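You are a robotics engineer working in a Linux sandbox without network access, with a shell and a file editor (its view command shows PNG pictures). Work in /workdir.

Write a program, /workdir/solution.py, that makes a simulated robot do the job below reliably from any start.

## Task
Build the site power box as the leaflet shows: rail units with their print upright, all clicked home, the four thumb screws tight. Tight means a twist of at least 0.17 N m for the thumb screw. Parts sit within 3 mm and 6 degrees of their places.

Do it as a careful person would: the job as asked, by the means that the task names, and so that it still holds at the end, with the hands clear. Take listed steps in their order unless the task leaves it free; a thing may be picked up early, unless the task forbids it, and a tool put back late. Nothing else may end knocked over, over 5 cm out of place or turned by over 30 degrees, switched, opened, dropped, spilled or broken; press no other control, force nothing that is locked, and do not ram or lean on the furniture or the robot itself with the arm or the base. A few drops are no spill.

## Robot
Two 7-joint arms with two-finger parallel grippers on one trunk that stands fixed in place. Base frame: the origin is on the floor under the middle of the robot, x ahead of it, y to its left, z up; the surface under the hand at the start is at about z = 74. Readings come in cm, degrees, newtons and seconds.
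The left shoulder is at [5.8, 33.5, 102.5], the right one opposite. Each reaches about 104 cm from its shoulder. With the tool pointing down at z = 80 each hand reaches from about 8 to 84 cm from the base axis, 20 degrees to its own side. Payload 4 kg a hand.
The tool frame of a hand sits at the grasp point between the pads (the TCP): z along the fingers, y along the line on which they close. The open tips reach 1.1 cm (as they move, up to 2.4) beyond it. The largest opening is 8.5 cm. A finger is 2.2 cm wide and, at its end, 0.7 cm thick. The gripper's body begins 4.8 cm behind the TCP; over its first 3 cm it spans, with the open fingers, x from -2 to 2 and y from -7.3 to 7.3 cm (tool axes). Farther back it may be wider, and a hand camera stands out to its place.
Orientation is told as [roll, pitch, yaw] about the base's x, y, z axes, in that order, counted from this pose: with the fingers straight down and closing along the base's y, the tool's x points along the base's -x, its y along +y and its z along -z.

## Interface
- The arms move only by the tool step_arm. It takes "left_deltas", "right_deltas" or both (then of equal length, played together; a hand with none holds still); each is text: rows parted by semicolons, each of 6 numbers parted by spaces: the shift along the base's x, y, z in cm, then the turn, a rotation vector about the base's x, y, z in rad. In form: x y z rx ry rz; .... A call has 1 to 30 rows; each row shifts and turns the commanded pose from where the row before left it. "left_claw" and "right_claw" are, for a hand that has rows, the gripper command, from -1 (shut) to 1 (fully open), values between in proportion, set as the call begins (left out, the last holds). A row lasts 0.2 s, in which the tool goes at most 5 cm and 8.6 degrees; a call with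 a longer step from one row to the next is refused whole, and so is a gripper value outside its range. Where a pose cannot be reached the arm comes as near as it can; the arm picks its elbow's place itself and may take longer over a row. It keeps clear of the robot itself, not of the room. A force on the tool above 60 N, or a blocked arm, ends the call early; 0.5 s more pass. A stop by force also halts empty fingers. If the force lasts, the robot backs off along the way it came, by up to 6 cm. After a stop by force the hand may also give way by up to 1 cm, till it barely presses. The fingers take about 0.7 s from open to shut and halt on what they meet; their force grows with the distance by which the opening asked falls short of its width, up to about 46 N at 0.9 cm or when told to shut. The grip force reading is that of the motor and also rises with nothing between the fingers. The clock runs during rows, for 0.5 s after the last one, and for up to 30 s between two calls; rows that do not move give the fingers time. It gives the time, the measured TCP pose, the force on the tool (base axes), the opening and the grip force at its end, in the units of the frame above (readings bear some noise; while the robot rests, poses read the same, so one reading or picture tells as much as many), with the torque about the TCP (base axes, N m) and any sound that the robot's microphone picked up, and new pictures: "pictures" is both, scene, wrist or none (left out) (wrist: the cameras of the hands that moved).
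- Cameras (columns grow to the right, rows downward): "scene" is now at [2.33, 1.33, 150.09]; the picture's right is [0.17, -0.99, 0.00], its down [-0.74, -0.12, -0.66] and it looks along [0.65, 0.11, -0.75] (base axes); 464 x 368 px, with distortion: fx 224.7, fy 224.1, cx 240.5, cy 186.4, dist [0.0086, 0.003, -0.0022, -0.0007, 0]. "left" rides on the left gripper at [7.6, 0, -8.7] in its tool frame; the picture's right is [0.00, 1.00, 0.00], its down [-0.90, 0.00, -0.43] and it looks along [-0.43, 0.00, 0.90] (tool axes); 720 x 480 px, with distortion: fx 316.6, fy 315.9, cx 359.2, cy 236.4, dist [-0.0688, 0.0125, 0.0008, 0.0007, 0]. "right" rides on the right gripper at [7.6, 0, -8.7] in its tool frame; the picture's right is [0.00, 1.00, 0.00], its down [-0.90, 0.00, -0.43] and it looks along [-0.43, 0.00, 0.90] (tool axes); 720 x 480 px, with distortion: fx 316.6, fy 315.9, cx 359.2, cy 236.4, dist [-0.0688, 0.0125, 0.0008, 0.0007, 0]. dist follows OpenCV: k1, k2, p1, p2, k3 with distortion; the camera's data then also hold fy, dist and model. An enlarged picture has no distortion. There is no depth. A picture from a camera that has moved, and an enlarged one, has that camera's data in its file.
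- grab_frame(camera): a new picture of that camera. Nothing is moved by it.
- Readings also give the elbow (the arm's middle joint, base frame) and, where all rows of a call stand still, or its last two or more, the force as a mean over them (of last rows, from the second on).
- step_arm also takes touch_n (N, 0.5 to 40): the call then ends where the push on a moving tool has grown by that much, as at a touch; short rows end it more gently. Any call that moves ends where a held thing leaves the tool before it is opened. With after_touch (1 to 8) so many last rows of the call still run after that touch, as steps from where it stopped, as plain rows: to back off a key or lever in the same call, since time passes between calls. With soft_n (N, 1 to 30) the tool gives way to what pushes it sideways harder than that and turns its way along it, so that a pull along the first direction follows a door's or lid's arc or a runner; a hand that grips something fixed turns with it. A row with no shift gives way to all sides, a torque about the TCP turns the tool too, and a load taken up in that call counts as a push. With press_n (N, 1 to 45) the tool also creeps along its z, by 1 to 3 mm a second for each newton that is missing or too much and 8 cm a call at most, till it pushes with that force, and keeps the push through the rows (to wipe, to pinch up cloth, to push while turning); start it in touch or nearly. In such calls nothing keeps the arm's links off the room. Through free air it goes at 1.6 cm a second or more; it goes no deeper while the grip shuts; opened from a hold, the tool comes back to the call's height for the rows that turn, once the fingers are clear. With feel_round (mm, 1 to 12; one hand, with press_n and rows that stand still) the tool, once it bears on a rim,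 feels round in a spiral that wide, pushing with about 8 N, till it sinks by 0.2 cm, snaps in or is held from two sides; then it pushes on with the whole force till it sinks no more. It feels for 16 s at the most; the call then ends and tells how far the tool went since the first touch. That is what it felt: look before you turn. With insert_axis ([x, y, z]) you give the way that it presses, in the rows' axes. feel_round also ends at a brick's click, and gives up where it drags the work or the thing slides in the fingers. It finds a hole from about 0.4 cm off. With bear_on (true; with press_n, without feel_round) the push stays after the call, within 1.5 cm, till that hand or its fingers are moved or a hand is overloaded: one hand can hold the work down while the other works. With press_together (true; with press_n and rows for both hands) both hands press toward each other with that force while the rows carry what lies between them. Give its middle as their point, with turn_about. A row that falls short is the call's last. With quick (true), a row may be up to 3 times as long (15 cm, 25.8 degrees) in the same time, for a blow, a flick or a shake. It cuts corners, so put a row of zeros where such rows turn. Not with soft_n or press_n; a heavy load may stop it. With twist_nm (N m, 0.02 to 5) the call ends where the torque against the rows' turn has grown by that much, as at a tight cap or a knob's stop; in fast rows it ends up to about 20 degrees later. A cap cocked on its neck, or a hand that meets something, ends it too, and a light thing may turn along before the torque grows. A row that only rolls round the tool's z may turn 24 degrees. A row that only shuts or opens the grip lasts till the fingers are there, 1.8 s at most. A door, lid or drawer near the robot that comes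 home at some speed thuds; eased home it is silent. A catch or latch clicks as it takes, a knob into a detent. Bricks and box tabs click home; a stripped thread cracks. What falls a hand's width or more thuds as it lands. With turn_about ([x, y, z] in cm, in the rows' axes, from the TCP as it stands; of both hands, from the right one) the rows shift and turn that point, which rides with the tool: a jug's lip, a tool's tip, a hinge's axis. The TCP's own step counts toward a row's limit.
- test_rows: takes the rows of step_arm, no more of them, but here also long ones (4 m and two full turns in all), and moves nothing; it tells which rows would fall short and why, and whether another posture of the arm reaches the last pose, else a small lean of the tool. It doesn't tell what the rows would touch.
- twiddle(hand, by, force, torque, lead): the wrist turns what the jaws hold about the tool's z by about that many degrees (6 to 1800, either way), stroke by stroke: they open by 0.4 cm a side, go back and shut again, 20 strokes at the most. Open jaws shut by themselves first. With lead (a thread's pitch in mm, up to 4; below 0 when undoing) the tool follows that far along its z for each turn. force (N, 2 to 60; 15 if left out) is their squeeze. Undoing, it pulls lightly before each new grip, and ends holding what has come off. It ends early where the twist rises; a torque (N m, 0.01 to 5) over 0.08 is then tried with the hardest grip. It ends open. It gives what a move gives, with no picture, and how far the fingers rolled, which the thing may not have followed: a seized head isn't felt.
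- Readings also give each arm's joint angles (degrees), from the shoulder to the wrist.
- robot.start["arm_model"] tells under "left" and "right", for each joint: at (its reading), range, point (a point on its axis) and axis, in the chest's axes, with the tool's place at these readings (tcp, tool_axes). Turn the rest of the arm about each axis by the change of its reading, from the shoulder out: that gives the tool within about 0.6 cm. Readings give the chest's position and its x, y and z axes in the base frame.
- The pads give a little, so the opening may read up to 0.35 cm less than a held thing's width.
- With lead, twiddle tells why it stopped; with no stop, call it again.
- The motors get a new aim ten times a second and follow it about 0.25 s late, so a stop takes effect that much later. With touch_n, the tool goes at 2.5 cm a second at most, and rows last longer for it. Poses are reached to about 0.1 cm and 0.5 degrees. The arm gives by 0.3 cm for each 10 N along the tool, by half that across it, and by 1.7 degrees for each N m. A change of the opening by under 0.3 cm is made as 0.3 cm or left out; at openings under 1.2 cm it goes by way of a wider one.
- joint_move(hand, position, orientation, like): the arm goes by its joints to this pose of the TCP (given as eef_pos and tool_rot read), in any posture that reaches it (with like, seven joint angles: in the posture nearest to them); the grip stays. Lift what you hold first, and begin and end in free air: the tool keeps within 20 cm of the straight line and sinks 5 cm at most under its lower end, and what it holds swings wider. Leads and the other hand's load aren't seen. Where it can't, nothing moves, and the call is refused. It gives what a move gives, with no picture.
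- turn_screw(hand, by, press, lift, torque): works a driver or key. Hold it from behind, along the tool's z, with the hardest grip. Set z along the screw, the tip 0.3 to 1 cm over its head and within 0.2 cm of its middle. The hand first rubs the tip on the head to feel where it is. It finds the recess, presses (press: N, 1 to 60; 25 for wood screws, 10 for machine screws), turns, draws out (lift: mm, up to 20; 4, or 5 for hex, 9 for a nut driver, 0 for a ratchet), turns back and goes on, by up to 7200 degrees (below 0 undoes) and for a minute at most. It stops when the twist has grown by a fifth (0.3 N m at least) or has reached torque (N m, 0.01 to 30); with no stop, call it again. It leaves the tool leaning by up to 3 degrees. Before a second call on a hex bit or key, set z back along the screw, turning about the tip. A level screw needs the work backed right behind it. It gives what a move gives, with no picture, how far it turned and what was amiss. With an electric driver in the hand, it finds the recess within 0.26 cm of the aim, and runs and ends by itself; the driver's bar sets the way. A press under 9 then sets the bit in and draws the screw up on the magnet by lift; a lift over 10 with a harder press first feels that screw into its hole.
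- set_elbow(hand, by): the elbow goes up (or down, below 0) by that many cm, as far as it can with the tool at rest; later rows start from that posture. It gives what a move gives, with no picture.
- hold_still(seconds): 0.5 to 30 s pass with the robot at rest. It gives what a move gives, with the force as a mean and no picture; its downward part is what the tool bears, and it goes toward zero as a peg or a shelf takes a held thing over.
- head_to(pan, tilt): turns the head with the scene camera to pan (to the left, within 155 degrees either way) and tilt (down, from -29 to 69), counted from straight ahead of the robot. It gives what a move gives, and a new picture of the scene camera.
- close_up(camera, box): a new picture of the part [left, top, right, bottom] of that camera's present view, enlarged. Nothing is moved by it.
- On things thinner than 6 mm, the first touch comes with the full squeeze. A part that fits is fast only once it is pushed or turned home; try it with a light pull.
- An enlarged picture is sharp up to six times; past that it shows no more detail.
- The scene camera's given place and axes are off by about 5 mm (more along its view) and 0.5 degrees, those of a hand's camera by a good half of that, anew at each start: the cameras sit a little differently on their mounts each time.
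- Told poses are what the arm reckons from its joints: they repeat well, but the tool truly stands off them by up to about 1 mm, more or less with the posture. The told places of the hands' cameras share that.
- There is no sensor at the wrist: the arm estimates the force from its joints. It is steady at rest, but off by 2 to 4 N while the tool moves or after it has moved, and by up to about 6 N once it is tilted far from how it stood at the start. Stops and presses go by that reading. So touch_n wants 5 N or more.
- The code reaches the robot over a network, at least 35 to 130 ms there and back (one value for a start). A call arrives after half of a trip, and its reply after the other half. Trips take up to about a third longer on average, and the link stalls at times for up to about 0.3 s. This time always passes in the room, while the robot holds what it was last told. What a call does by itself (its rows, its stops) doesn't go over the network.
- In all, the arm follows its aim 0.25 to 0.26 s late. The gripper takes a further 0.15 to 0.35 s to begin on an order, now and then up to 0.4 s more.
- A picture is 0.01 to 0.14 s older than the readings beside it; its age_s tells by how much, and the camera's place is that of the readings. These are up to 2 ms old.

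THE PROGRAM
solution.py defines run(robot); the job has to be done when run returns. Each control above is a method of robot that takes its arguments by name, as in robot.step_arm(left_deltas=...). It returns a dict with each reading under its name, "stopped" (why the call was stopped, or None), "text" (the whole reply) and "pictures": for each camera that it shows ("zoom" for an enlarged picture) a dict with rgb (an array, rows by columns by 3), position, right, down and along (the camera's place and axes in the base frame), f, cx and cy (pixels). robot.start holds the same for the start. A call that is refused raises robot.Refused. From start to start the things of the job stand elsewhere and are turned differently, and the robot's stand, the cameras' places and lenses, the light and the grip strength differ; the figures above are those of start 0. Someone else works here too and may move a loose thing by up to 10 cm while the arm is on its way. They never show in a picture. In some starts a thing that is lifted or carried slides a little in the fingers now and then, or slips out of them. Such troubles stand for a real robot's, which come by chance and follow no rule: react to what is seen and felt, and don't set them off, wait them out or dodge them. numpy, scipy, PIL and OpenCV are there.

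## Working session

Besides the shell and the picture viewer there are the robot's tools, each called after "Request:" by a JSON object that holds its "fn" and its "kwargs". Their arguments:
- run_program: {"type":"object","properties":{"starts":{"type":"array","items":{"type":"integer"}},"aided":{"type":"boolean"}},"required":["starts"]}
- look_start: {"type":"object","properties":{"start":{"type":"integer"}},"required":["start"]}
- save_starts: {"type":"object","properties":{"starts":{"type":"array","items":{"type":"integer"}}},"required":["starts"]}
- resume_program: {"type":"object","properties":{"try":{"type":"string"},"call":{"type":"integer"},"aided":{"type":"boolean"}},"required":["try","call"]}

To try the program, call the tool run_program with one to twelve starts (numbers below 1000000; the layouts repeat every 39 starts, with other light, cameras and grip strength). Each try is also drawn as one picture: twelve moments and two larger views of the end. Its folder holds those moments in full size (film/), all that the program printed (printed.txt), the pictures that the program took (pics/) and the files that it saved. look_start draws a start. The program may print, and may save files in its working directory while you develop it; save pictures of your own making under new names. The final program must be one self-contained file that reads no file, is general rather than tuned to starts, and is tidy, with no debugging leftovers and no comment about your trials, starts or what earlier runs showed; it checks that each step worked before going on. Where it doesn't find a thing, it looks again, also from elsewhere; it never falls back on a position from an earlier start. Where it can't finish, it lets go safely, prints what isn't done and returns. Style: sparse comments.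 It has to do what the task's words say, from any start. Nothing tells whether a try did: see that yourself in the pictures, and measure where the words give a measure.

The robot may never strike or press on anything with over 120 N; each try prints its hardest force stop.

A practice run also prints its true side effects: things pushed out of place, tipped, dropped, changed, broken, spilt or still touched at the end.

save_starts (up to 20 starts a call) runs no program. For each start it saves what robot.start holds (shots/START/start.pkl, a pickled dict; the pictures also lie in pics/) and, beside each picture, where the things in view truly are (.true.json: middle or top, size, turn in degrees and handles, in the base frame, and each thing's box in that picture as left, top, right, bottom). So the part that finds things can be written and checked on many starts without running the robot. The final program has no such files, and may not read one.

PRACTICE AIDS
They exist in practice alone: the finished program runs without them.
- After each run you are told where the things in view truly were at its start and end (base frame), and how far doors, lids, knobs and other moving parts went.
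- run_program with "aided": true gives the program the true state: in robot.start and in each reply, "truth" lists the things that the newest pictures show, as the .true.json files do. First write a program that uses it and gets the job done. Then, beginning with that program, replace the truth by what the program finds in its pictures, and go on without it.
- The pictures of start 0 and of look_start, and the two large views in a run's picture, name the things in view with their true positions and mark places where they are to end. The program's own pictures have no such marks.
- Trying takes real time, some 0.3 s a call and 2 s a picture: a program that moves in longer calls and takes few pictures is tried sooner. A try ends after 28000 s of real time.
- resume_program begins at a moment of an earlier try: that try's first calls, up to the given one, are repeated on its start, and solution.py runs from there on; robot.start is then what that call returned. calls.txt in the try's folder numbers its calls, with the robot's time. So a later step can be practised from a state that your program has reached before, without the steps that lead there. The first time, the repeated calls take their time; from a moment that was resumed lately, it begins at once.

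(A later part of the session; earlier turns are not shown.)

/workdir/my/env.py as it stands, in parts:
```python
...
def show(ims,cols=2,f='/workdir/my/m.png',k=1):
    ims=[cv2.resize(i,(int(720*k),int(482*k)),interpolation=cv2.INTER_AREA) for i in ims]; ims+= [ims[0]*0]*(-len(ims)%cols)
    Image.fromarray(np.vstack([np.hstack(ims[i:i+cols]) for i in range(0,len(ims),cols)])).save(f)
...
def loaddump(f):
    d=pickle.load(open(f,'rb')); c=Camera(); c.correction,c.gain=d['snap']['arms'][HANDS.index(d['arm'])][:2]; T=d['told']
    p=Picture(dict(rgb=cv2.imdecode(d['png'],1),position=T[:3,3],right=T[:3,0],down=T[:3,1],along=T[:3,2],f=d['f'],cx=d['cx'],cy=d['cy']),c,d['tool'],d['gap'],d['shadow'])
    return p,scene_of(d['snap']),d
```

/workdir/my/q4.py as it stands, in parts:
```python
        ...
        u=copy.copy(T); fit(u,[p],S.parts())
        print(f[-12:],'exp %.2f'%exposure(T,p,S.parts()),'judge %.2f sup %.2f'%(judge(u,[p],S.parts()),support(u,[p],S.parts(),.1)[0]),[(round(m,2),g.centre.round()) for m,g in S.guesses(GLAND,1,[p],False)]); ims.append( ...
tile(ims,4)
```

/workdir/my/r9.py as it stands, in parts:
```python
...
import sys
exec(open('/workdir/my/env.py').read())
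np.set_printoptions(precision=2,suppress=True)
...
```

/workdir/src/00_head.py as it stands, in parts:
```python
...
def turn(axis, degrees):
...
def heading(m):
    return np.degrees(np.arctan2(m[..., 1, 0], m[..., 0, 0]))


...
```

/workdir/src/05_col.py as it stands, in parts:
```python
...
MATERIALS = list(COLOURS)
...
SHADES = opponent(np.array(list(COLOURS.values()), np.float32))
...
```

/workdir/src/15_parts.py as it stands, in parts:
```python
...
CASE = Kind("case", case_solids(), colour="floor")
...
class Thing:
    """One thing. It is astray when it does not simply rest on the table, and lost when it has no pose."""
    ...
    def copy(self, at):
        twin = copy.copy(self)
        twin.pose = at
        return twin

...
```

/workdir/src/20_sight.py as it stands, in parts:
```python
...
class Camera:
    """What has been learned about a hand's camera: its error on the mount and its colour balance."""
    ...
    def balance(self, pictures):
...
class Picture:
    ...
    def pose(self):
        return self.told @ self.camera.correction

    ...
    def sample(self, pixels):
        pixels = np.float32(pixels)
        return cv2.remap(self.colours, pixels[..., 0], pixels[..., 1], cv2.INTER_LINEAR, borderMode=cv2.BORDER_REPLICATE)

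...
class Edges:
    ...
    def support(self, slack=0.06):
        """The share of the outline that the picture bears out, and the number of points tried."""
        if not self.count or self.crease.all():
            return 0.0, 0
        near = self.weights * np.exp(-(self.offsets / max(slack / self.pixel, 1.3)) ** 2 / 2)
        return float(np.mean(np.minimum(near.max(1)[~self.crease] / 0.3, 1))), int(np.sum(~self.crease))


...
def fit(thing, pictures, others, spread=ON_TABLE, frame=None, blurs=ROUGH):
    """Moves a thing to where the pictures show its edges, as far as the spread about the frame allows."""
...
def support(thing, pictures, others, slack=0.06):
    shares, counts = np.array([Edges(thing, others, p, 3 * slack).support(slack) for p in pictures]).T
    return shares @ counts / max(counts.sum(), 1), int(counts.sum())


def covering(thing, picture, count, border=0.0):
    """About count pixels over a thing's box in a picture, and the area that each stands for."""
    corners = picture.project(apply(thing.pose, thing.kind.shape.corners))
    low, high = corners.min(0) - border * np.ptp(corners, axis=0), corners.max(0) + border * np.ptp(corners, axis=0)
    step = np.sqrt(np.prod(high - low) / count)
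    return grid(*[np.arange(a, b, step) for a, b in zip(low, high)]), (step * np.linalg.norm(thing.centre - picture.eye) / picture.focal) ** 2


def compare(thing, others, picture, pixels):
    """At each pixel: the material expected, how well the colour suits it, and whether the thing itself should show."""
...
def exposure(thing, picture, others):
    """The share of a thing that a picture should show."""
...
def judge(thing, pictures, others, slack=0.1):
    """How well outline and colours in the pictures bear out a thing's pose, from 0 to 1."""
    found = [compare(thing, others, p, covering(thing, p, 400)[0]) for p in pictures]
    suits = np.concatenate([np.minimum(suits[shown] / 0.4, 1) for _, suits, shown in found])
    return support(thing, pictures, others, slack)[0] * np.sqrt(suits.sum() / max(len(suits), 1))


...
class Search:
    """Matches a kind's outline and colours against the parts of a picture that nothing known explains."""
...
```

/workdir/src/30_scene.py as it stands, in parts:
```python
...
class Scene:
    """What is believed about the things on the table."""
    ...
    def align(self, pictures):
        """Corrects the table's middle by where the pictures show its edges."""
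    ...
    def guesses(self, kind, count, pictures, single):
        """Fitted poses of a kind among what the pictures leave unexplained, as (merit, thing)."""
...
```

View /workdir/my/m.png

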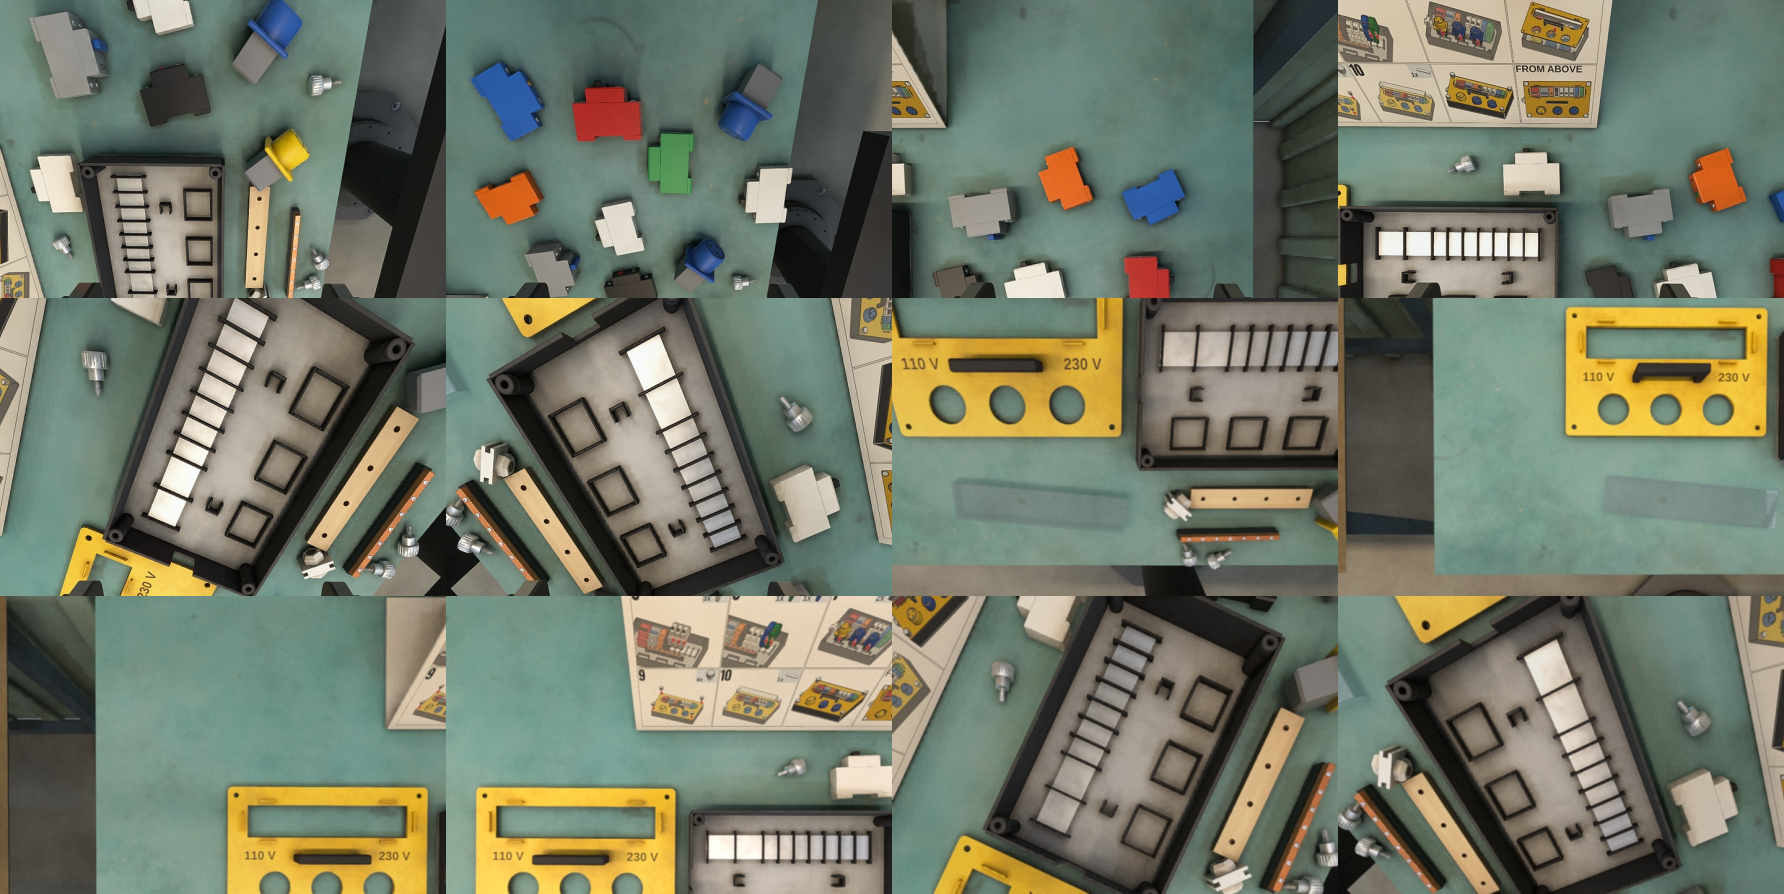

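```bash
cd /workdir; cat src/05_col.py src/20_sight.py
```

```text
# ---------------------------------------------------------------- colours

# Each material in deep shade, in dim light and in full light, when the table has the colour TABLE_TINT.
TABLE_TINT = np.array([108.0, 140.0, 133.0])
COLOURS = {
    "table": ((34, 48, 46), (67, 88, 83), (134, 173, 164)),
    "glass": ((56, 73, 73), (74, 93, 93), (141, 173, 173)),
    "white": ((66, 71, 66), (190, 187, 176), (255, 255, 247)),
    "grey": ((47, 51, 50), (122, 124, 122), (190, 190, 187)),
    "slate": ((36, 42, 43), (82, 86, 85), (150, 150, 147)),
    "black": ((8, 8, 8), (15, 15, 15), (90, 86, 81)),
    "floor": ((55, 55, 52), (92, 90, 86), (238, 230, 212)),
    "steel": ((45, 52, 50), (98, 104, 100), (255, 255, 255)),
    "paper": ((78, 73, 63), (180, 168, 152), (260, 246, 224)),
    "wood": ((45, 40, 24), (195, 168, 125), (265, 235, 182)),
    "copper": ((65, 38, 15), (185, 112, 62), (262, 245, 195)),
    "brass": ((60, 50, 20), (120, 100, 40), (230, 195, 90)),
    "red": ((42, 19, 16), (160, 34, 30), (230, 68, 58)),
    "orange": ((100, 42, 12), (215, 97, 27), (265, 132, 48)),
    "yellow": ((55, 48, 6), (168, 137, 22), (255, 210, 65)),
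    "green": ((16, 52, 24), (44, 130, 66), (80, 188, 102)),
    "blue": ((18, 37, 72), (38, 75, 142), (78, 132, 222)),
}
MATERIALS = list(COLOURS)
BLACK, GLASS, GREY = map(MATERIALS.index, ("black", "glass", "grey"))
SHINE = np.array([{"copper": 1.8, "brass": 1.5, "steel": 1.4}.get(m, 1) for m in MATERIALS], np.float32)
PALEST = np.array([0.58 if m in ("red", "orange", "yellow", "green", "blue") else 1 for m in MATERIALS], np.float32)


def opponent(rgb):
    """Brightness, warmth and greenness."""
    return rgb @ np.array([[1 / 3, 1, -0.5], [1 / 3, 0, 1], [1 / 3, -1, -0.5]], np.float32)


SHADES = opponent(np.array(list(COLOURS.values()), np.float32))
HUES = np.array([[np.interp(np.arange(256), np.r_[0, s[:, 0]], np.r_[0, s[:, k]]) for k in (1, 2)] for s in SHADES], np.float32)


def likeness(colour, material, lit=True, strengths=None):
    """How well opponent colours suit a material, from 0 to 1; lit surfaces face upward, and a sheen makes them paler."""
    light = colour[..., 0]
    level = np.clip(light, 0, 255).astype(int)
    warm, green = HUES[material, 0, level], HUES[material, 1, level]
    strength = (colour[..., 1] * warm + 4 * colour[..., 2] * green) / (warm ** 2 + 4 * green ** 2 + 1)
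    strength = np.clip(strength, *(strengths or (PALEST[material], 1)))
    warm, green = warm * strength, green * strength
    vivid, very_green = np.abs(warm), np.maximum(np.abs(green) - 14, 0)
    low = np.where(lit, SHADES[material, 1, 0], SHADES[material, 0, 0])
    mirroring = np.where(np.equal(material, BLACK) & np.logical_not(lit), np.clip((60 - light) / 15, 0, 1), 0)
    errors = [(light - np.clip(light, low, SHADES[material, 2, 0] / np.sqrt(strength))) / (5 + 0.1 * light + 0.12 * vivid + 0.2 * very_green),
              (colour[..., 1] - warm) / (7 + 0.04 * light + 0.14 * vivid + 10 * mirroring),
              (colour[..., 2] - green) / (2.6 + 0.012 * light + 0.035 * vivid + 0.17 * very_green + 3 * mirroring)]
    return np.exp(-sum(e ** 2 for e in errors) / 2 / SHINE[material] ** 2)


def veiled(colour):
    """How well colours suit the parts as they look through the window."""
    paled = [likeness(colour, MATERIALS.index(m), False, (0.22, 0.5)) for m in ("yellow", "orange", "red", "blue")]
    return np.max(paled + [0.5 * likeness(colour, GREY, False)], 0) * np.clip((colour[..., 0] - 55) / 20, 0, 1)


# ---------------------------------------------------------------- seeing

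def camera_pose(shot):
    u, _, v = np.linalg.svd(np.c_[shot["right"], shot["down"], shot["along"]])
    return pose(shot["position"], u @ v)


class Camera:
    """What has been learned about a hand's camera: its error on the mount and its colour balance."""

    def __init__(self):
        self.correction, self.gain = np.eye(4), np.ones(3, np.float32)

    def balance(self, pictures):
        pixels = np.vstack([p.rgb[::4, ::4].reshape(-1, 3) for p in pictures]) + 1.0
        hue = np.log(pixels[:, 1:] / pixels[:, :1])
        chosen = (hue[:, 0] > 0.12) & (hue[:, 0] < 0.7) & (np.abs(hue[:, 0] - hue[:, 1] - 0.08) < 0.25) & (pixels[:, 1] > 60)
        for _ in range(3):
            chosen = (np.linalg.norm(hue - np.median(hue[chosen], 0), axis=1) < 0.12) & (pixels[:, 1] > 60)
        self.gain = (TABLE_TINT / np.median(pixels[chosen], 0)).astype(np.float32)


class Picture:
    def __init__(self, shot, camera, tool, gap, shadow=0.25):
        self.rgb, self.camera, self.told, self.shadow = np.asarray(shot["rgb"]), camera, camera_pose(shot), shadow
        self.focal, self.middle = shot["f"], np.array([shot["cx"], shot["cy"]])
        self.size = np.array(self.rgb.shape[1::-1])
        self.fingers = (finger_shape(round(gap, 1)), tool)

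    @cached_property
    def colours(self):
        """Balanced opponent colours; a channel that is overexposed is at least as bright as the others."""
        balanced, clipped = self.rgb * self.camera.gain, np.clip((np.float32(self.rgb) - 232) / 16, 0, 1)
        balanced += clipped * (balanced.max(-1, keepdims=True) - balanced)
        return opponent(np.where(self.rgb.min(-1, keepdims=True) > 245, np.float32(255), balanced))

    @property
    def pose(self):
        return self.told @ self.camera.correction

    @property
    def eye(self):
        return self.pose[:3, 3]

    def project(self, points):
        local = (points - self.eye) @ self.pose[:3, :3]
        return local[..., :2] / np.maximum(local[..., 2:], 1.0) * self.focal + self.middle

    def shows(self, points, margin=6):
        pixels = self.project(points)
        return np.all((pixels > margin) & (pixels < self.size - margin), -1) & ((points - self.eye) @ self.pose[:3, 2] > 4)

    def rays(self, pixels):
        return np.c_[(pixels - self.middle) / self.focal, np.ones(len(pixels))] @ self.pose[:3, :3].T

    def on_level(self, pixels, z):
        rays = self.rays(pixels)
        return self.eye + rays * ((z - self.eye[2]) / np.minimum(rays[:, 2:], -0.05))

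    def sample(self, pixels):
        pixels = np.float32(pixels)
        return cv2.remap(self.colours, pixels[..., 0], pixels[..., 1], cv2.INTER_LINEAR, borderMode=cv2.BORDER_REPLICATE)

    def suits(self, colour, material, normal, ray):
        """How well colours suit surfaces, allowing for the hand's shadow; glancing or downward faces may mirror anything."""
        mirroring = np.clip(np.maximum(0.45 - np.abs(np.sum(normal * unit(ray), -1)), -0.2 - normal[..., 2]) / 0.2, 0, 1) * (material > 0)
        plain = np.maximum(likeness(colour, material, normal[..., 2] > 0.75), self.shadow * likeness(colour, material, False))
        if np.any(material == GLASS):
            plain = np.maximum(plain, veiled(colour) * (material == GLASS))
        return np.maximum(plain, 0.3 * mirroring)

    def paint(self, image, shape, at, scale, offset=0.0, values=None):
        """Draws a shape into a scaled image, low solids first."""
        solids = [apply(at, points) for points in shape.solids]
        for k in np.argsort([points[:, 2].max() for points in solids]):
            corners = cv2.convexHull(np.int32((((self.project(solids[k]) + 0.5) * scale - 0.5) - offset) * 8))
            cv2.fillConvexPoly(image, corners, int(shape.material[k] + 1 if values is None else values[k]), shift=3)


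class Edges:
    """Points on the edges of a thing as a picture should show them, each with the nearby edges that it does show."""

    def __init__(self, thing, others, picture, reach):
        self.picture, eye, own = picture, picture.eye, thing.parts
        spacing = max(4 * np.linalg.norm(thing.centre - eye) / picture.focal, thing.kind.shape.radius / 45)
        found = [(at, *shape.outline(apply(inv(at), eye), spacing)) for shape, at in own]
        points = np.vstack([apply(at, p) for at, p, _ in found])
        along = np.vstack([d @ at[:3, :3].T for at, _, d in found])
        shown = picture.shows(points)
        points, along = points[shown], along[shown]
        across = unit(np.cross(along, points - eye))
        far = np.linalg.norm(points - eye, axis=1)
        aside = across * (1.5 * far / picture.focal)[:, None]
        sides = cast(own + others + [picture.fingers], eye, np.vstack([points - aside, points + aside]))
        depth, material, normal, owner = [v.reshape(2, len(points), *v.shape[1:]) for v in sides]
        mine = (owner >= 0) & (owner < len(own))
        crease = mine.all(0) & (material[0] == material[1])
        keep = (mine.any(0) & (depth.max(0) > 1 - 0.15 / far) & (mine | (depth > 1 - 0.15 / far)).all(0)
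                & np.where(crease, np.sum(normal[0] * normal[1], 1) < 0.6, material[0] != material[1]))
        keep &= ~(crease & (material[0] == BLACK))
        self.points, self.crease, self.count = points[keep], crease[keep], int(keep.sum())
        self.pixel = np.median(far) / picture.focal if self.count else 1.0
        if self.count:
            self.match(along[keep], across[keep], material[:, keep], normal[:, keep], mine[:, keep], reach)

    def match(self, along, across, material, facing, mine, reach):
        picture, pixels = self.picture, self.picture.project(self.points)
        tangent = unit(picture.project(self.points + 0.01 * along) - pixels)
        normal = tangent[:, ::-1] * (1, -1)
        normal *= np.sign(np.sum(normal * (picture.project(self.points + 0.01 * across) - pixels), 1))[:, None]
        self.slope = np.stack([np.sum((picture.project(self.points + 0.001 * e) - pixels) * normal, 1) for e in np.eye(3)], 1) * 1000
        half = int(np.clip(reach / self.pixel, 3, 70)) + 5
        steps = np.arange(-half, half + 1)
        line = pixels[:, None] + steps[:, None] * normal[:, None]
        profile = np.mean([picture.sample(line + k * tangent[:, None]) for k in (-2.4, -1.2, 0, 1.2, 2.4)], 0)
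        rise = np.linalg.norm(gaussian_filter1d(profile, 1.1, axis=1, order=1) * (1, 0.55, 1.3), axis=-1)
        colours, rays = gaussian_filter1d(profile, 0.8, axis=1), (self.points - picture.eye)[:, None]
        suits = [picture.suits(colours, m[:, None], n[:, None], rays) for m, n in zip(material, facing)]
        sides = []
        for k, shift in ((0, 1), (1, -1)):
            expected, opposite = [np.maximum(np.roll(suits[j], 2 * shift, 1), np.roll(suits[j], 4 * shift, 1)) for j in (k, 1 - k)]
            sides.append(np.where(mine[k][:, None], 0.1 + 0.9 * expected, np.maximum(expected, 0.6 - 0.5 * opposite)))
        weight = np.sqrt(sides[0] * sides[1]) ** 1.5 * np.clip((rise - 0.7) / (rise + 2), 0, 1)
        weight[(rise <= np.roll(rise, 1, 1)) | (rise < np.roll(rise, -1, 1)) | (np.abs(steps) > half - 4)] = 0
        best = np.argsort(-weight, axis=1)[:, :5]
        before, peak, after = [np.take_along_axis(np.roll(rise, k, 1), best, 1) for k in (1, 0, -1)]
        self.offsets = steps[best] + np.clip(0.5 * (before - after) / np.minimum(before - 2 * peak + after, -1e-6), -0.5, 0.5)
        self.weights = np.take_along_axis(weight, best, 1) * np.where(self.crease, 0.3, 1)[:, None]

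    def jacobian(self, frame):
        return np.c_[self.slope @ frame[:3, :3], np.cross(self.points - frame[:3, 3], self.slope) @ frame[:3, :3]]

    def pull(self, shift, blur):
        """For each point: where the picture wants it, and how firmly."""
        blur = max(blur / self.pixel, 0.7)
        shares = self.weights * np.exp(-((self.offsets - shift[:, None]) / blur) ** 2 / 2)
        total = shares.sum(1)
        firmness = total / (total + 0.15) / blur ** 2 / max(2.0, self.count / 60)
        return np.sum(shares * self.offsets, 1) / (total + 1e-9), firmness

    def support(self, slack=0.06):
        """The share of the outline that the picture bears out, and the number of points tried."""
        if not self.count or self.crease.all():
            return 0.0, 0
        near = self.weights * np.exp(-(self.offsets / max(slack / self.pixel, 1.3)) ** 2 / 2)
        return float(np.mean(np.minimum(near.max(1)[~self.crease] / 0.3, 1))), int(np.sum(~self.crease))


ON_TABLE = np.r_[2, 2, 0.004, np.radians([0.03, 0.03, 15])]
ANYHOW = np.r_[0.8, 0.8, 0.8, np.radians([12, 12, 12])]
NUDGED = ON_TABLE * (0.25, 0.25, 1, 1, 1, 0.4)
IN_HAND = np.r_[0.12, 0.05, 0.1, np.radians([0.4, 0.8, 0.4])]
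SLID = IN_HAND * (2, 1, 4, 1, 7, 1)
SLIDES = [pose((0, 0, out), turn("y", degrees)) for out in (0, 0.8) for degrees in (0, -12, 12, -25, 25, -40, 40)]
ROUGH, FINE = (0.6, 0.3, 0.14, 0.06, 0.03), (0.25, 0.1, 0.04, 0.02)


def fit(thing, pictures, others, spread=ON_TABLE, frame=None, blurs=ROUGH):
    """Moves a thing to where the pictures show its edges, as far as the spread about the frame allows."""
    start, state = thing.pose, np.zeros(6)
    frame = pose(thing.centre) if frame is None else frame
    for blur in blurs:
        views = [e for e in (Edges(thing, others, p, 2.5 * blur) for p in pictures) if e.count]
        jacobians, step = [e.jacobian(frame @ pose(state[:3])) for e in views], np.zeros(6)
        for sharpening in (1, 1, 0.8, 0.8, 0.6, 0.6):
            stiffness, force = np.diag(spread ** -2.0), -state / spread ** 2
            for e, j in zip(views, jacobians):
                wanted, firmness = e.pull(j @ step, blur * sharpening)
                stiffness, force = stiffness + j.T @ (j * firmness[:, None]), force + j.T @ (firmness * wanted)
            step = np.linalg.solve(stiffness, force)
        state += step
        thing.pose = frame @ twist(state) @ inv(frame) @ start


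def support(thing, pictures, others, slack=0.06):
    shares, counts = np.array([Edges(thing, others, p, 3 * slack).support(slack) for p in pictures]).T
    return shares @ counts / max(counts.sum(), 1), int(counts.sum())


def covering(thing, picture, count, border=0.0):
    """About count pixels over a thing's box in a picture, and the area that each stands for."""
    corners = picture.project(apply(thing.pose, thing.kind.shape.corners))
    low, high = corners.min(0) - border * np.ptp(corners, axis=0), corners.max(0) + border * np.ptp(corners, axis=0)
    step = np.sqrt(np.prod(high - low) / count)
    return grid(*[np.arange(a, b, step) for a, b in zip(low, high)]), (step * np.linalg.norm(thing.centre - picture.eye) / picture.focal) ** 2


def compare(thing, others, picture, pixels):
    """At each pixel: the material expected, how well the colour suits it, and whether the thing itself should show."""
    rays = picture.rays(pixels)
    _, material, normal, owner = cast(thing.parts + others + [picture.fingers], picture.eye, picture.eye + 20 * rays)
    inside = np.all((pixels > 3) & (pixels < picture.size - 4), -1)
    suits = picture.suits(picture.sample(pixels[None])[0], material, normal, rays)
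    return material, suits * inside, inside & (owner >= 0) & (owner < len(thing.parts))


def exposure(thing, picture, others):
    """The share of a thing that a picture should show."""
    if not picture.shows(apply(thing.pose, thing.kind.shape.corners), -100).any():
< truncated lines 261-277 >
...(np.minimum(compare(candidate, others, p, around)[1], 0.4).mean() for p, around in zip(pictures, pixels)) / 0.4

    start, frame = thing.pose, pose(thing.centre) if frame is None else frame
    fit(thing, pictures, others, near, frame, FINE)
    merit = judge(thing, pictures, others)
    if merit < 0.82:
        pixels = [covering(thing, p, 1500, 0.2)[0] for p in pictures]
        best = merit + 3 * explained(thing) + 0.15
        for change in changes:
            trial = thing.copy(frame @ change @ inv(frame) @ start)
            fit(trial, pictures, others, far, frame)
            found = judge(trial, pictures, others)
            if found > max(merit, 0.5) and (score := found + 3 * explained(trial)) > best:
                thing.pose, best, merit = trial.pose, score, found
    return merit


def orient(thing, pictures, others):
    """Turns a thing to the one of its lookalike poses whose lever, dot or holes show; tells whether one clearly does."""
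    if thing.kind.unmarked:
        return True
    twins = [thing.copy(thing.pose @ by) for by in thing.kind.alike]
    scores = np.zeros(len(twins))
    for picture in pictures:
        pixels, area = covering(thing, picture, 6000)
        materials, suits, _ = map(np.array, zip(*[compare(twin, others, picture, pixels) for twin in twins]))
        marks = np.isin(materials, thing.kind.marks).any(0) & (materials != materials[0]).any(0)
        scores += np.minimum(suits[:, marks] / 0.4, 1).sum(1) * area
    clear = bool(scores.max() - np.sort(scores)[-2] > 0.15)
    if clear:
        thing.pose = twins[scores.argmax()].pose
    return clear


def calibrate(pictures, things, others):
    """Finds the cameras' errors on their mounts from several views of things on the table."""
    cameras = list(dict.fromkeys(p.camera for p in pictures))
    mount_error, arm_error = np.r_[[0.35] * 3, [0.006] * 3], np.r_[[0.04] * 3, [0.0006] * 3]
    unknowns = cameras + pictures + things
    spread = np.concatenate([mount_error] * len(cameras) + [arm_error] * len(pictures) + [ON_TABLE] * len(things))
    starts = [c.correction for c in cameras] + [p.told for p in pictures] + [t.pose for t in things]
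    frames, state = {t: pose(t.centre) for t in things}, np.zeros(len(spread))
    for blur in (0.7, 0.45, 0.25, 0.12, 0.06, 0.03):
        views, step = [], np.zeros(len(spread))
        for picture, thing in itertools.product(pictures, things):
            if picture.shows(thing.centre, -100):
                e = Edges(thing, others + [part for t in things if t is not thing for part in t.parts], picture, 2.5 * blur)
                if e.count:
                    columns = np.concatenate([6 * unknowns.index(u) + np.arange(6) for u in (picture.camera, picture, thing)])
                    views.append((e, columns, np.c_[-np.tile(e.jacobian(picture.pose), 2), e.jacobian(frames[thing])]))
        for sharpening in (1, 1, 0.8, 0.6):
            stiffness, force = np.diag(spread ** -2.0), -state / spread ** 2
            for e, columns, j in views:
                wanted, firmness = e.pull(j @ step[columns], blur * sharpening)
                stiffness[np.ix_(columns, columns)] += j.T @ (j * firmness[:, None])
                force[columns] += j.T @ (firmness * wanted)
            step = np.linalg.solve(stiffness, force)
        state += step
        for unknown, start, six in zip(unknowns, starts, state.reshape(-1, 6)):
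            if unknown in cameras:
                unknown.correction = start @ twist(six)
            elif unknown in pictures:
                unknown.told = start @ twist(six)
            else:
                unknown.pose = unknown.kind.settled(frames[unknown] @ twist(six) @ inv(frames[unknown]) @ start)


class Search:
    """Matches a kind's outline and colours against the parts of a picture that nothing known explains."""

    def __init__(self, kind, picture, known, table):
        self.kind, self.picture, shape = kind, picture, kind.shape
        self.cell = max(0.16, shape.radius / 32)
        self.scale = min(1.0, (picture.eye[2] - TABLE_Z) / picture.focal / self.cell)
        colours = cv2.resize(picture.colours, None, fx=self.scale, fy=self.scale, interpolation=cv2.INTER_AREA)
        taken = np.zeros(colours.shape[:2], np.uint8)
        for other, at in known + [picture.fingers]:
            if picture.shows(apply(at, other.corners), -300).any():
                layer = np.zeros_like(taken)
                picture.paint(layer, other, at, self.scale)
                taken |= layer
        pixels = grid(np.arange(taken.shape[0]), np.arange(taken.shape[1]))[:, ::-1]
        self.places, ground = [picture.on_level((pixels + 0.5) / self.scale - 0.5, TABLE_Z + z).reshape(*taken.shape, 3)
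                               for z in (min(shape.centre[2], 2), 0)]
        self.free = free = (taken == 0) & np.all(np.abs(self.places[..., :2] - table) < TABLE_HALF + 3, -1)
        backdrop = np.any(np.abs(ground[..., :2] - table) > TABLE_HALF - 1.2, -1) * self.evenness(colours)
        self.bare = bare = np.maximum(likeness(colours, 0, False), backdrop)
        self.materials = list(dict.fromkeys([kind.colour, *shape.material[~shape.hollow]]))
        suits = [np.maximum(likeness(colours, m), 0.6 * likeness(colours, m, False)) * (1 - backdrop) for m in self.materials]
        suits = [s ** 4 / (s ** 3 + bare ** 3 + 1e-9) for s in suits]
        self.gains = [np.float32((1.25 * s - 0.25 - 0.7 * bare * (1 - s)) * free) for s in suits]
        self.own = np.float32(suits[0] * free)

    def evenness(self, colours):
        """How much each pixel looks like its wider surroundings, as the floor beyond the table does."""
        offset = np.float32([0, 128, 128])
        usual = cv2.medianBlur(np.uint8(np.clip(colours + offset, 0, 255)), 2 * int(5 / self.cell) + 1) - offset
        return np.exp(-(np.linalg.norm(colours - usual, axis=-1) / (12 + 0.15 * usual[..., 0])) ** 4)

    def spots(self, count=4):
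        """Likely middles, as (amount of the kind's colour, cell)."""
        size = max(self.kind.shape.radius * 0.35, 0.6) / self.cell
        amount = cv2.GaussianBlur(self.own, (0, 0), size, borderType=cv2.BORDER_CONSTANT)
        rows, columns = np.nonzero((amount >= cv2.dilate(amount, np.ones((int(size) * 2 + 1,) * 2))) & (amount > 0.04))
        return sorted(((amount[r, c], (r, c)) for r, c in zip(rows, columns)), reverse=True)[:count]

    def best(self, cell):
        """The best pose near a cell for each way of lying, as (score, pose); the roundish gland gets several."""
        picture, shape, results = self.picture, self.kind.shape, []
        room = int(shape.radius * 0.75 / self.cell) + 3
        ring = np.ones((2 * int(0.6 / self.cell + 1) + 1,) * 2, np.uint8)
        for rest in self.kind.usual_rests:
            turns = spaced(0, 360, min(15, 50 / shape.radius + 1))[:-1]
            level = apply(rest, shape.centre)[2]
            middle = picture.on_level((np.array([cell[::-1]]) + 0.5) / self.scale - 0.5, level)[0]
            poses = pose(middle * (1, 1, 0), turn("z", turns)) @ rest
            pixels = (picture.project(apply(poses, shape.corners)).reshape(-1, 2) + 0.5) * self.scale - 0.5
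            low = np.maximum(pixels.min(0), -200).astype(int) - len(ring)
            width, height = np.minimum(pixels.max(0), np.add(self.own.shape[::-1], 200)).astype(int) + len(ring) - low
            shift = np.float32([[1, 0, room - low[0]], [0, 1, room - low[1]]])
            windows = [cv2.warpAffine(g, shift, (width + 2 * room, height + 2 * room)) for g in self.gains + [self.own]]
            trials = []
            for at in poses:
                labels = np.zeros((height, width), np.uint8)
                picture.paint(labels, shape, at, self.scale, low)
                body = np.uint8(labels > 0)
                masks = [labels == m + 1 for m in self.materials] + [-0.7 * (cv2.dilate(body, ring) - body)]
                scores = sum(cv2.matchTemplate(w, np.float32(m), cv2.TM_CCORR) for w, m in zip(windows, masks))
                _, score, _, place = cv2.minMaxLoc(scores)
                there = picture.on_level(picture.project(middle)[None] + np.subtract(place, room) / self.scale, level)[0]
                trials.append((score * self.cell ** 2, pose(there - middle) @ at))
            sectors = turns % 180 // (45 if self.kind is GLAND else 180)
            results += [max(itertools.compress(trials, sectors == sector), key=lambda trial: trial[0]) for sector in np.unique(sectors)]
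        return results


class Evidence:
    """For each pixel of some pictures: how much better a kind's materials explain it than the things known."""
    STEP = 4

    def __init__(self, kind, pictures, known, table):
        self.kind, self.pictures, self.maps = kind, pictures, []
        for picture in pictures:
            size = picture.size // self.STEP
            colours = cv2.resize(picture.colours[:size[1] * self.STEP, :size[0] * self.STEP], tuple(size), interpolation=cv2.INTER_AREA)
            rays = picture.rays((grid(np.arange(size[1]), np.arange(size[0]))[:, ::-1] + 0.5) * self.STEP - 0.5)
            chunks = [cast(known + [picture.fingers], picture.eye, picture.eye + 20 * part) for part in np.array_split(rays, 8)]
            depth, material, normal, owner = [np.concatenate(v).reshape(*size[::-1], *v[0].shape[1:]) for v in zip(*chunks)]
            rays = rays.reshape(normal.shape)
            beyond = (owner < 0) & np.any(np.abs((picture.eye + 20 * depth[..., None] * rays)[..., :2] - table) > TABLE_HALF - 0.4, -1)
            brightest = np.full(len(MATERIALS), 255.0)
            for m in np.unique(material[material != BLACK]):
                brightest[m] = 1.1 * np.percentile(colours[material == m, 0], 75)
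            usual = 0
            for shift in ((0, 0), (0, 1), (0, -1), (1, 0), (-1, 0)):
                m, n = np.roll(material, shift, (0, 1)), np.roll(normal, shift, (0, 1))
                glare = np.maximum(colours[..., 0] / brightest[m] - 1, 0) / 0.12
                usual = np.maximum(usual, picture.suits(colours, m, n, rays) * np.exp(-glare ** 2 / 2))
            glinting = cv2.dilate(np.uint8(material == GLASS), np.ones((3, 3))) * (colours[..., 0] > 210)
            usual = np.max([usual, glinting, beyond * likeness(colours, MATERIALS.index("steel"), False)], 0)
            gains = np.zeros((len(MATERIALS), *size[::-1]), np.float32)
            for m in set(kind.shape.material) - {-1}:
                own = np.maximum(likeness(colours, m), 0.6 * likeness(colours, m, False))
                own = np.maximum(own, veiled(colours) * (owner >= 0)) if m == GLASS else own
                gains[m] = np.log((own + 0.1) / (usual + 0.1))
            self.maps.append((gains, np.float32(20 * depth)))

    def lookup(self, picture, points, depth):
        """The cells of points in a picture, and whether nothing known hides them there."""
        local = apply(np.float32(inv(picture.pose)), points).astype(np.float32)
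        cells = (local[..., :2] / np.maximum(local[..., 2:], 1) * picture.focal + picture.middle + 0.5) / self.STEP
        columns, rows = [np.clip(cells[..., k], 0, depth.shape[1 - k] - 1).astype(int) for k in (0, 1)]
        return rows, columns, (np.abs(cells[..., 0] - columns) < 1) & (np.abs(cells[..., 1] - rows) < 1) & (local[..., 2] < depth[rows, columns] + 0.6)

    def scores(self, poses, count=250):
        points, material, normal = self.kind.shape.surface(count)
        placed, total = apply(poses, points), 0
        for picture, (gains, depth) in zip(self.pictures, self.maps):
            rows, columns, shown = self.lookup(picture, placed, depth)
            facing = unit(apply(inv(poses), picture.eye[None])[:, 0] - self.kind.shape.centre) @ normal.T
            total += np.mean(gains[material, rows, columns] * shown * np.maximum(facing, 0), 1)
        return total

    def spots(self, around, relief, count):
        """The places near a point at which most of the kind's colour goes unexplained, as (amount, place)."""
        amounts, shape = 0, self.kind.shape
        places = around + grid(spaced(-24, 24, 0.6), spaced(-24, 24, 0.6), [0])
        places[:, 2] = relief.under(places, 0) + min(shape.centre[2], 2)
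        for picture, (gains, depth) in zip(self.pictures, self.maps):
            size = 0.4 * shape.radius * picture.focal / self.STEP / np.linalg.norm(places.mean(0) - picture.eye)
            rows, columns, shown = self.lookup(picture, places, depth)
            amounts += np.sqrt(cv2.GaussianBlur(np.maximum(gains[self.kind.colour], 0), (0, 0), size)[rows, columns] * shown)
        amounts *= np.exp(-(np.linalg.norm((places - around)[:, :2], axis=1) / 32) ** 2)
        for _ in range(count):
            yield amounts.max() / len(self.pictures), (best := places[amounts.argmax()])
            amounts *= np.linalg.norm(places - best, axis=1) > 1.3 * shape.radius

    def poses(self, spot, relief):
        """Likely poses near a spot, as (score, pose): some with any turn, and one for each side that may be down."""
        sides = np.concatenate([turn("x", (0, 90, 180, 270)), turn("y", (90, 270))])
        found = self.breed(spot, relief, Rotation.random(3000, 0).as_matrix(), np.ones(3), 40, 4)
        return found + [best for side in sides for best in self.breed(spot, relief, turn("z", np.arange(0, 360, 0.7)) @ side, (0.2, 0.2, 1), 8, 1)]

    def breed(self, spot, relief, turns, freedom, width, count):
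        """Improves poses that rest on the relief by random changes, keeping unlike ones."""
        shape, random = self.kind.shape, np.random.default_rng(0)
        middles = spot + 0.25 * shape.radius * random.normal(size=(len(turns), 3))
        points = apply(pose(middles - turns @ shape.centre, turns), shape.surface(250)[0])
        middles[:, 2] += np.percentile(relief.under(points, 0) - points[..., 2], 97, axis=1)
        for spread in (0.3, 0.25, 0.2, 0.15, 0.1, 0.07, 0.05, 0):
            poses = pose(middles - turns @ shape.centre, turns)
            points = apply(poses, shape.surface(250)[0])
            sunk = relief.under(points, 0) - points[..., 2]
            scores = self.scores(poses) - 2 * np.clip(sunk - 0.3, 0, 1).mean(1) - 0.1 * np.maximum(-0.3 - sunk.max(1), 0)
            kept, open_ = [], np.ones(len(poses), bool)
            while len(kept) < (width if spread else count) and open_.any():
                kept.append(k := np.flatnonzero(open_)[scores[open_].argmax()])
                open_ &= (np.linalg.norm(middles - middles[k], axis=1) > (spread or 0.3) * shape.radius) | (angle(turns, turns[k]) > (100 * spread or 25))
            parents = np.r_[kept, np.repeat(kept, np.linspace(40, 10, len(kept)).astype(int))]
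            steps = spread * random.normal(size=(2, len(parents), 3)) * (np.arange(len(parents)) >= len(kept))[:, None]
            turns, middles = spin(steps[0] * freedom) @ turns[parents], middles[parents] + 0.4 * shape.radius * steps[1]
        return list(zip(scores[kept], poses[kept]))
```

```bash
cd /workdir; cat my/p8.py; sed -n 215,240p src/20_sight.py; grep -n "^CASE" -B3 -A22 src/15_parts.py; cat > /tmp/a.py <<'E'
exec(open('/workdir/my/env.py').read())
np.set_printoptions(suppress=True,linewidth=200,precision=2)
fs=sorted(glob.glob('runs/033_start336/p*.pkl'))[:12]
D=[loaddump(f) for f in fs]; pics=[d[0] for d in D]; cams=[Camera(),Camera()]
for i,p in enumerate(pics): p.camera=cams[i//6]
for i in (0,1): cams[i].balance(pics[6*i:6*i+6]); print(cams[i].gain)
S=Scene(D[0][2]['snap']['table']); print(S.table); S.align(pics); print(S.table)
for m,g in S.guesses(CASE,1,pics,True): print(round(m,2),g.centre,heading(g.pose))
T=Thing(CASE,pose((55,0,74),turn('z',-90)))
ims=[]
for i,p in enumerate(pics):
    if exposure(T,p,[])>.3:
        t=T.copy(T.pose); fit(t,[p],[]); px,_=covering(t,p,3000); mat,su,mine=compare(t,[],p,px); col=p.sample(px[None])[0]
        print(i,t.centre,'judge %.2f'%judge(t,[p],[]),support(t,[p],[]),[(MATERIALS[m],round(float(su[mine&(mat==m)].mean()),2),np.median(col[mine&(mat==m)],0)) for m in np.unique(mat[mine])])
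        s=Search(CASE,p,[],S.table); ims.append(cv2.cvtColor(np.uint8(s.own*255),cv2.COLOR_GRAY2RGB))
print(SHADES[MATERIALS.index('floor')])
show(ims,3,k=.6)
E
python /tmp/a.py
```

```text
"""offline survey on every run that has survey dumps; args: k n (part k of n)"""
exec(open('/workdir/my/p2.py').read().replace("if __name__=='__main__':","if 0:"))
runs=[os.path.basename(r) for r in sorted(glob.glob('/workdir/runs/0*_start*')) if len(glob.glob(r+'/p0[0-2]*.pkl'))>=10]
runs=list({r.split('start')[1]:r for r in runs}.values())[::-1]
for r in runs[int(sys.argv[1])::int(sys.argv[2])]:
    try: survey(r)
    except Exception as e: print(r,'ERR',e,flush=True)
    def explained(candidate):
        return sum(np.minimum(compare(candidate, others, p, around)[1], 0.4).mean() for p, around in zip(pictures, pixels)) / 0.4

    start, frame = thing.pose, pose(thing.centre) if frame is None else frame
    fit(thing, pictures, others, near, frame, FINE)
    merit = judge(thing, pictures, others)
    if merit < 0.82:
        pixels = [covering(thing, p, 1500, 0.2)[0] for p in pictures]
        best = merit + 3 * explained(thing) + 0.15
        for change in changes:
            trial = thing.copy(frame @ change @ inv(frame) @ start)
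            fit(trial, pictures, others, far, frame)
            found = judge(trial, pictures, others)
            if found > max(merit, 0.5) and (score := found + 3 * explained(trial)) > best:
                thing.pose, best, merit = trial.pose, score, found
    return merit


def orient(thing, pictures, others):
    """Turns a thing to the one of its lookalike poses whose lever, dot or holes show; tells whether one clearly does."""
    if thing.kind.unmarked:
        return True
    twins = [thing.copy(thing.pose @ by) for by in thing.kind.alike]
    scores = np.zeros(len(twins))
    for picture in pictures:
        pixels, area = covering(thing, picture, 6000)
169-    return Hold(4.0 if askew else 3.8, 0.3, (-0.5, -0.25), frame, cost=abs(askew) / 10)
170-
171-
172:CASE = Kind("case", case_solids(), colour="floor")
173-LEAFLET = Kind("leaflet", leaflet_solids(), plainness=0.6)
174-STRIP = Kind("screw holder", strip_solids(), alike=(0, 180), same=(0, 180))
175-GLAND = Kind("cable gland", gland_solids(), alike=(0, 180), same=(0, 180),
176-             holds=[Hold(3.4, 0.8, (0.9, 2.5), yawed(90))],
177-             spare=[Hold(3.4, 0.8, (0.9, 2.5), yawed(90), (60, 135)), Hold(3.8, 0.6, (0.2, 3.2), leans=(0, 135), cost=1.0),
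178-                    *[Hold(2.25, 0.6, (0.7, 1.5), pose((0, 0, 1.7), turn("y", 90 * k)) @ yawed(d), (0, 30), 2.0) for k in BOTH for d in (0, 60, 120)]])
179-BUSBAR = Kind("busbar", busbar_solids(), [("x", 90)], (0, 180), (0, 180),
180-              [Hold(1.0, 7, (0.2, 1.8)), Hold(0.8, 7, (1.8, 2.7), cost=1.0)],
181-              [Hold(2.75, 7, (-0.4, 0.4), pose((0, 0, 1.35), turn("x", 90 * k)), (0, 0), 2.0) for k in BOTH], plainness=0.75)
182-MAIN = rail_unit("main switch", "red", 1.8, lever="black")
183-TRIP = rail_unit("earth leakage trip", "grey", 1.8, lever="blue")
184-SURGE = rail_unit("surge arrester", "orange", 0.9, dot="green")
185-LAMP = rail_unit("supply lamp", "black", 0.9, dot="red")
186-BREAKER = rail_unit("circuit breaker", "white", 0.9, lever="black")
187-NEUTRAL = rail_unit("neutral block", "blue", 0.9, dot="brass")
188-EARTH = rail_unit("earth block", "green", 0.9, dot="brass")
189-RAIL_UNITS = [MAIN, TRIP, SURGE, LAMP, BREAKER, BREAKER, BREAKER, NEUTRAL, EARTH]
190-YELLOW_OUTLET, BLUE_OUTLET = outlet("yellow outlet", "yellow"), outlet("blue outlet", "blue")
191-OUTLETS = [YELLOW_OUTLET, BLUE_OUTLET, BLUE_OUTLET]
192-COVER = Kind("cover", cover_solids(), holds=[Hold(1.34, 3.5, (3.2, 4.2), pose((0, -1.1, 0)))])
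193-SCREW = Kind("thumb screw", screw_solids(), [("y", 90), ("y", 180), ("y", 72)], same=range(0, 360, 30), plainness=0.8,
194-             holds=[Hold(SCREW_HEAD, 0.35, (2.5, 3.7), yawed(d), (0, 30 if d else 135)) for d in range(0, 180, 30)],
[1.07 1.1  1.15]
[0.92 0.95 0.99]
[65.5  1.5]
[63.9  0.1]
0.41 [55.57 -2.25 76.7 ] -90.95162191728105
0.42 [54.73 -4.72 76.7 ] -89.84018589720158
0.15 [85.93  0.42 76.7 ] -93.44518476686571
0.2 [86.43  4.94 76.7 ] -90.29150841914218
0 [55.45 -0.69 76.7 ] judge 0.85 (np.float64(0.8738435585792041), 1547) [('black', 0.78, array([42.8 ,  0.05,  0.75], dtype=float32)), ('floor', 0.78, array([151.22,  13.41,   2.05], dtype=float32)), ('steel', 0.79, array([193.07,   8.88,   2.9 ], dtype=float32))]
3 [55.49  0.4  76.7 ] judge 0.86 (np.float64(0.9051753501049667), 1051) [('black', 0.81, array([49.01,  1.77,  0.2 ], dtype=float32)), ('floor', 0.84, array([151.11,  12.3 ,   1.69], dtype=float32)), ('steel', 0.85, array([269.29,  -5.27,   1.72], dtype=float32))]
4 [55.53 -0.11 76.7 ] judge 0.69 (np.float64(0.6916271703016383), 1533) [('black', 0.81, array([43.15,  2.83,  0.66], dtype=float32)), ('floor', 0.74, array([137.99,  11.82,   1.83], dtype=float32)), ('steel', 0.81, array([235.13,   9.48,   1.5 ], dtype=float32))]
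5 [54.76  0.34 76.7 ] judge 0.66 (np.float64(0.663009596719212), 1527) [('black', 0.8, array([38.37,  2.52,  0.71], dtype=float32)), ('floor', 0.74, array([135.97,  10.62,   1.75], dtype=float32)), ('steel', 0.81, array([223.95,   2.78,   0.48], dtype=float32))]
6 [54.67  0.12 76.7 ] judge 0.87 (np.float64(0.8854352470686023), 1501) [('black', 0.85, array([36.4 ,  4.53,  0.32], dtype=float32)), ('floor', 0.72, array([113.91,   9.05,   0.32], dtype=float32)), ('steel', 0.69, array([155.07,   5.34,  -0.97], dtype=float32))]
9 [54.78  0.21 76.7 ] judge 0.87 (np.float64(0.8826586230937002), 992) [('black', 0.83, array([54.14,  3.24, -0.37], dtype=float32)), ('floor', 0.8, array([133.03,  10.59,   0.1 ], dtype=float32)), ('steel', 0.8, array([193.59,   0.95,  -0.95], dtype=float32))]
10 [55.07  0.35 76.7 ] judge 0.75 (np.float64(0.7518251869159958), 1650) [('black', 0.88, array([32.4 ,  2.15,  0.05], dtype=float32)), ('floor', 0.65, array([107.39,  10.66,   0.5 ], dtype=float32)), ('steel', 0.72, array([141.06,   4.35,  -0.33], dtype=float32))]
11 [54.78 -0.36 76.7 ] judge 0.78 (np.float64(0.793069493037409), 1509) [('black', 0.89, array([30.15,  2.91,  0.29], dtype=float32)), ('floor', 0.67, array([108.86,  11.18,   0.51], dtype=float32)), ('steel', 0.75, array([183.72,   9.4 ,   0.12], dtype=float32))]
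[[ 54.     3.     1.5 ]
 [ 89.33   6.     1.  ]
 [226.67  26.     5.  ]]
```

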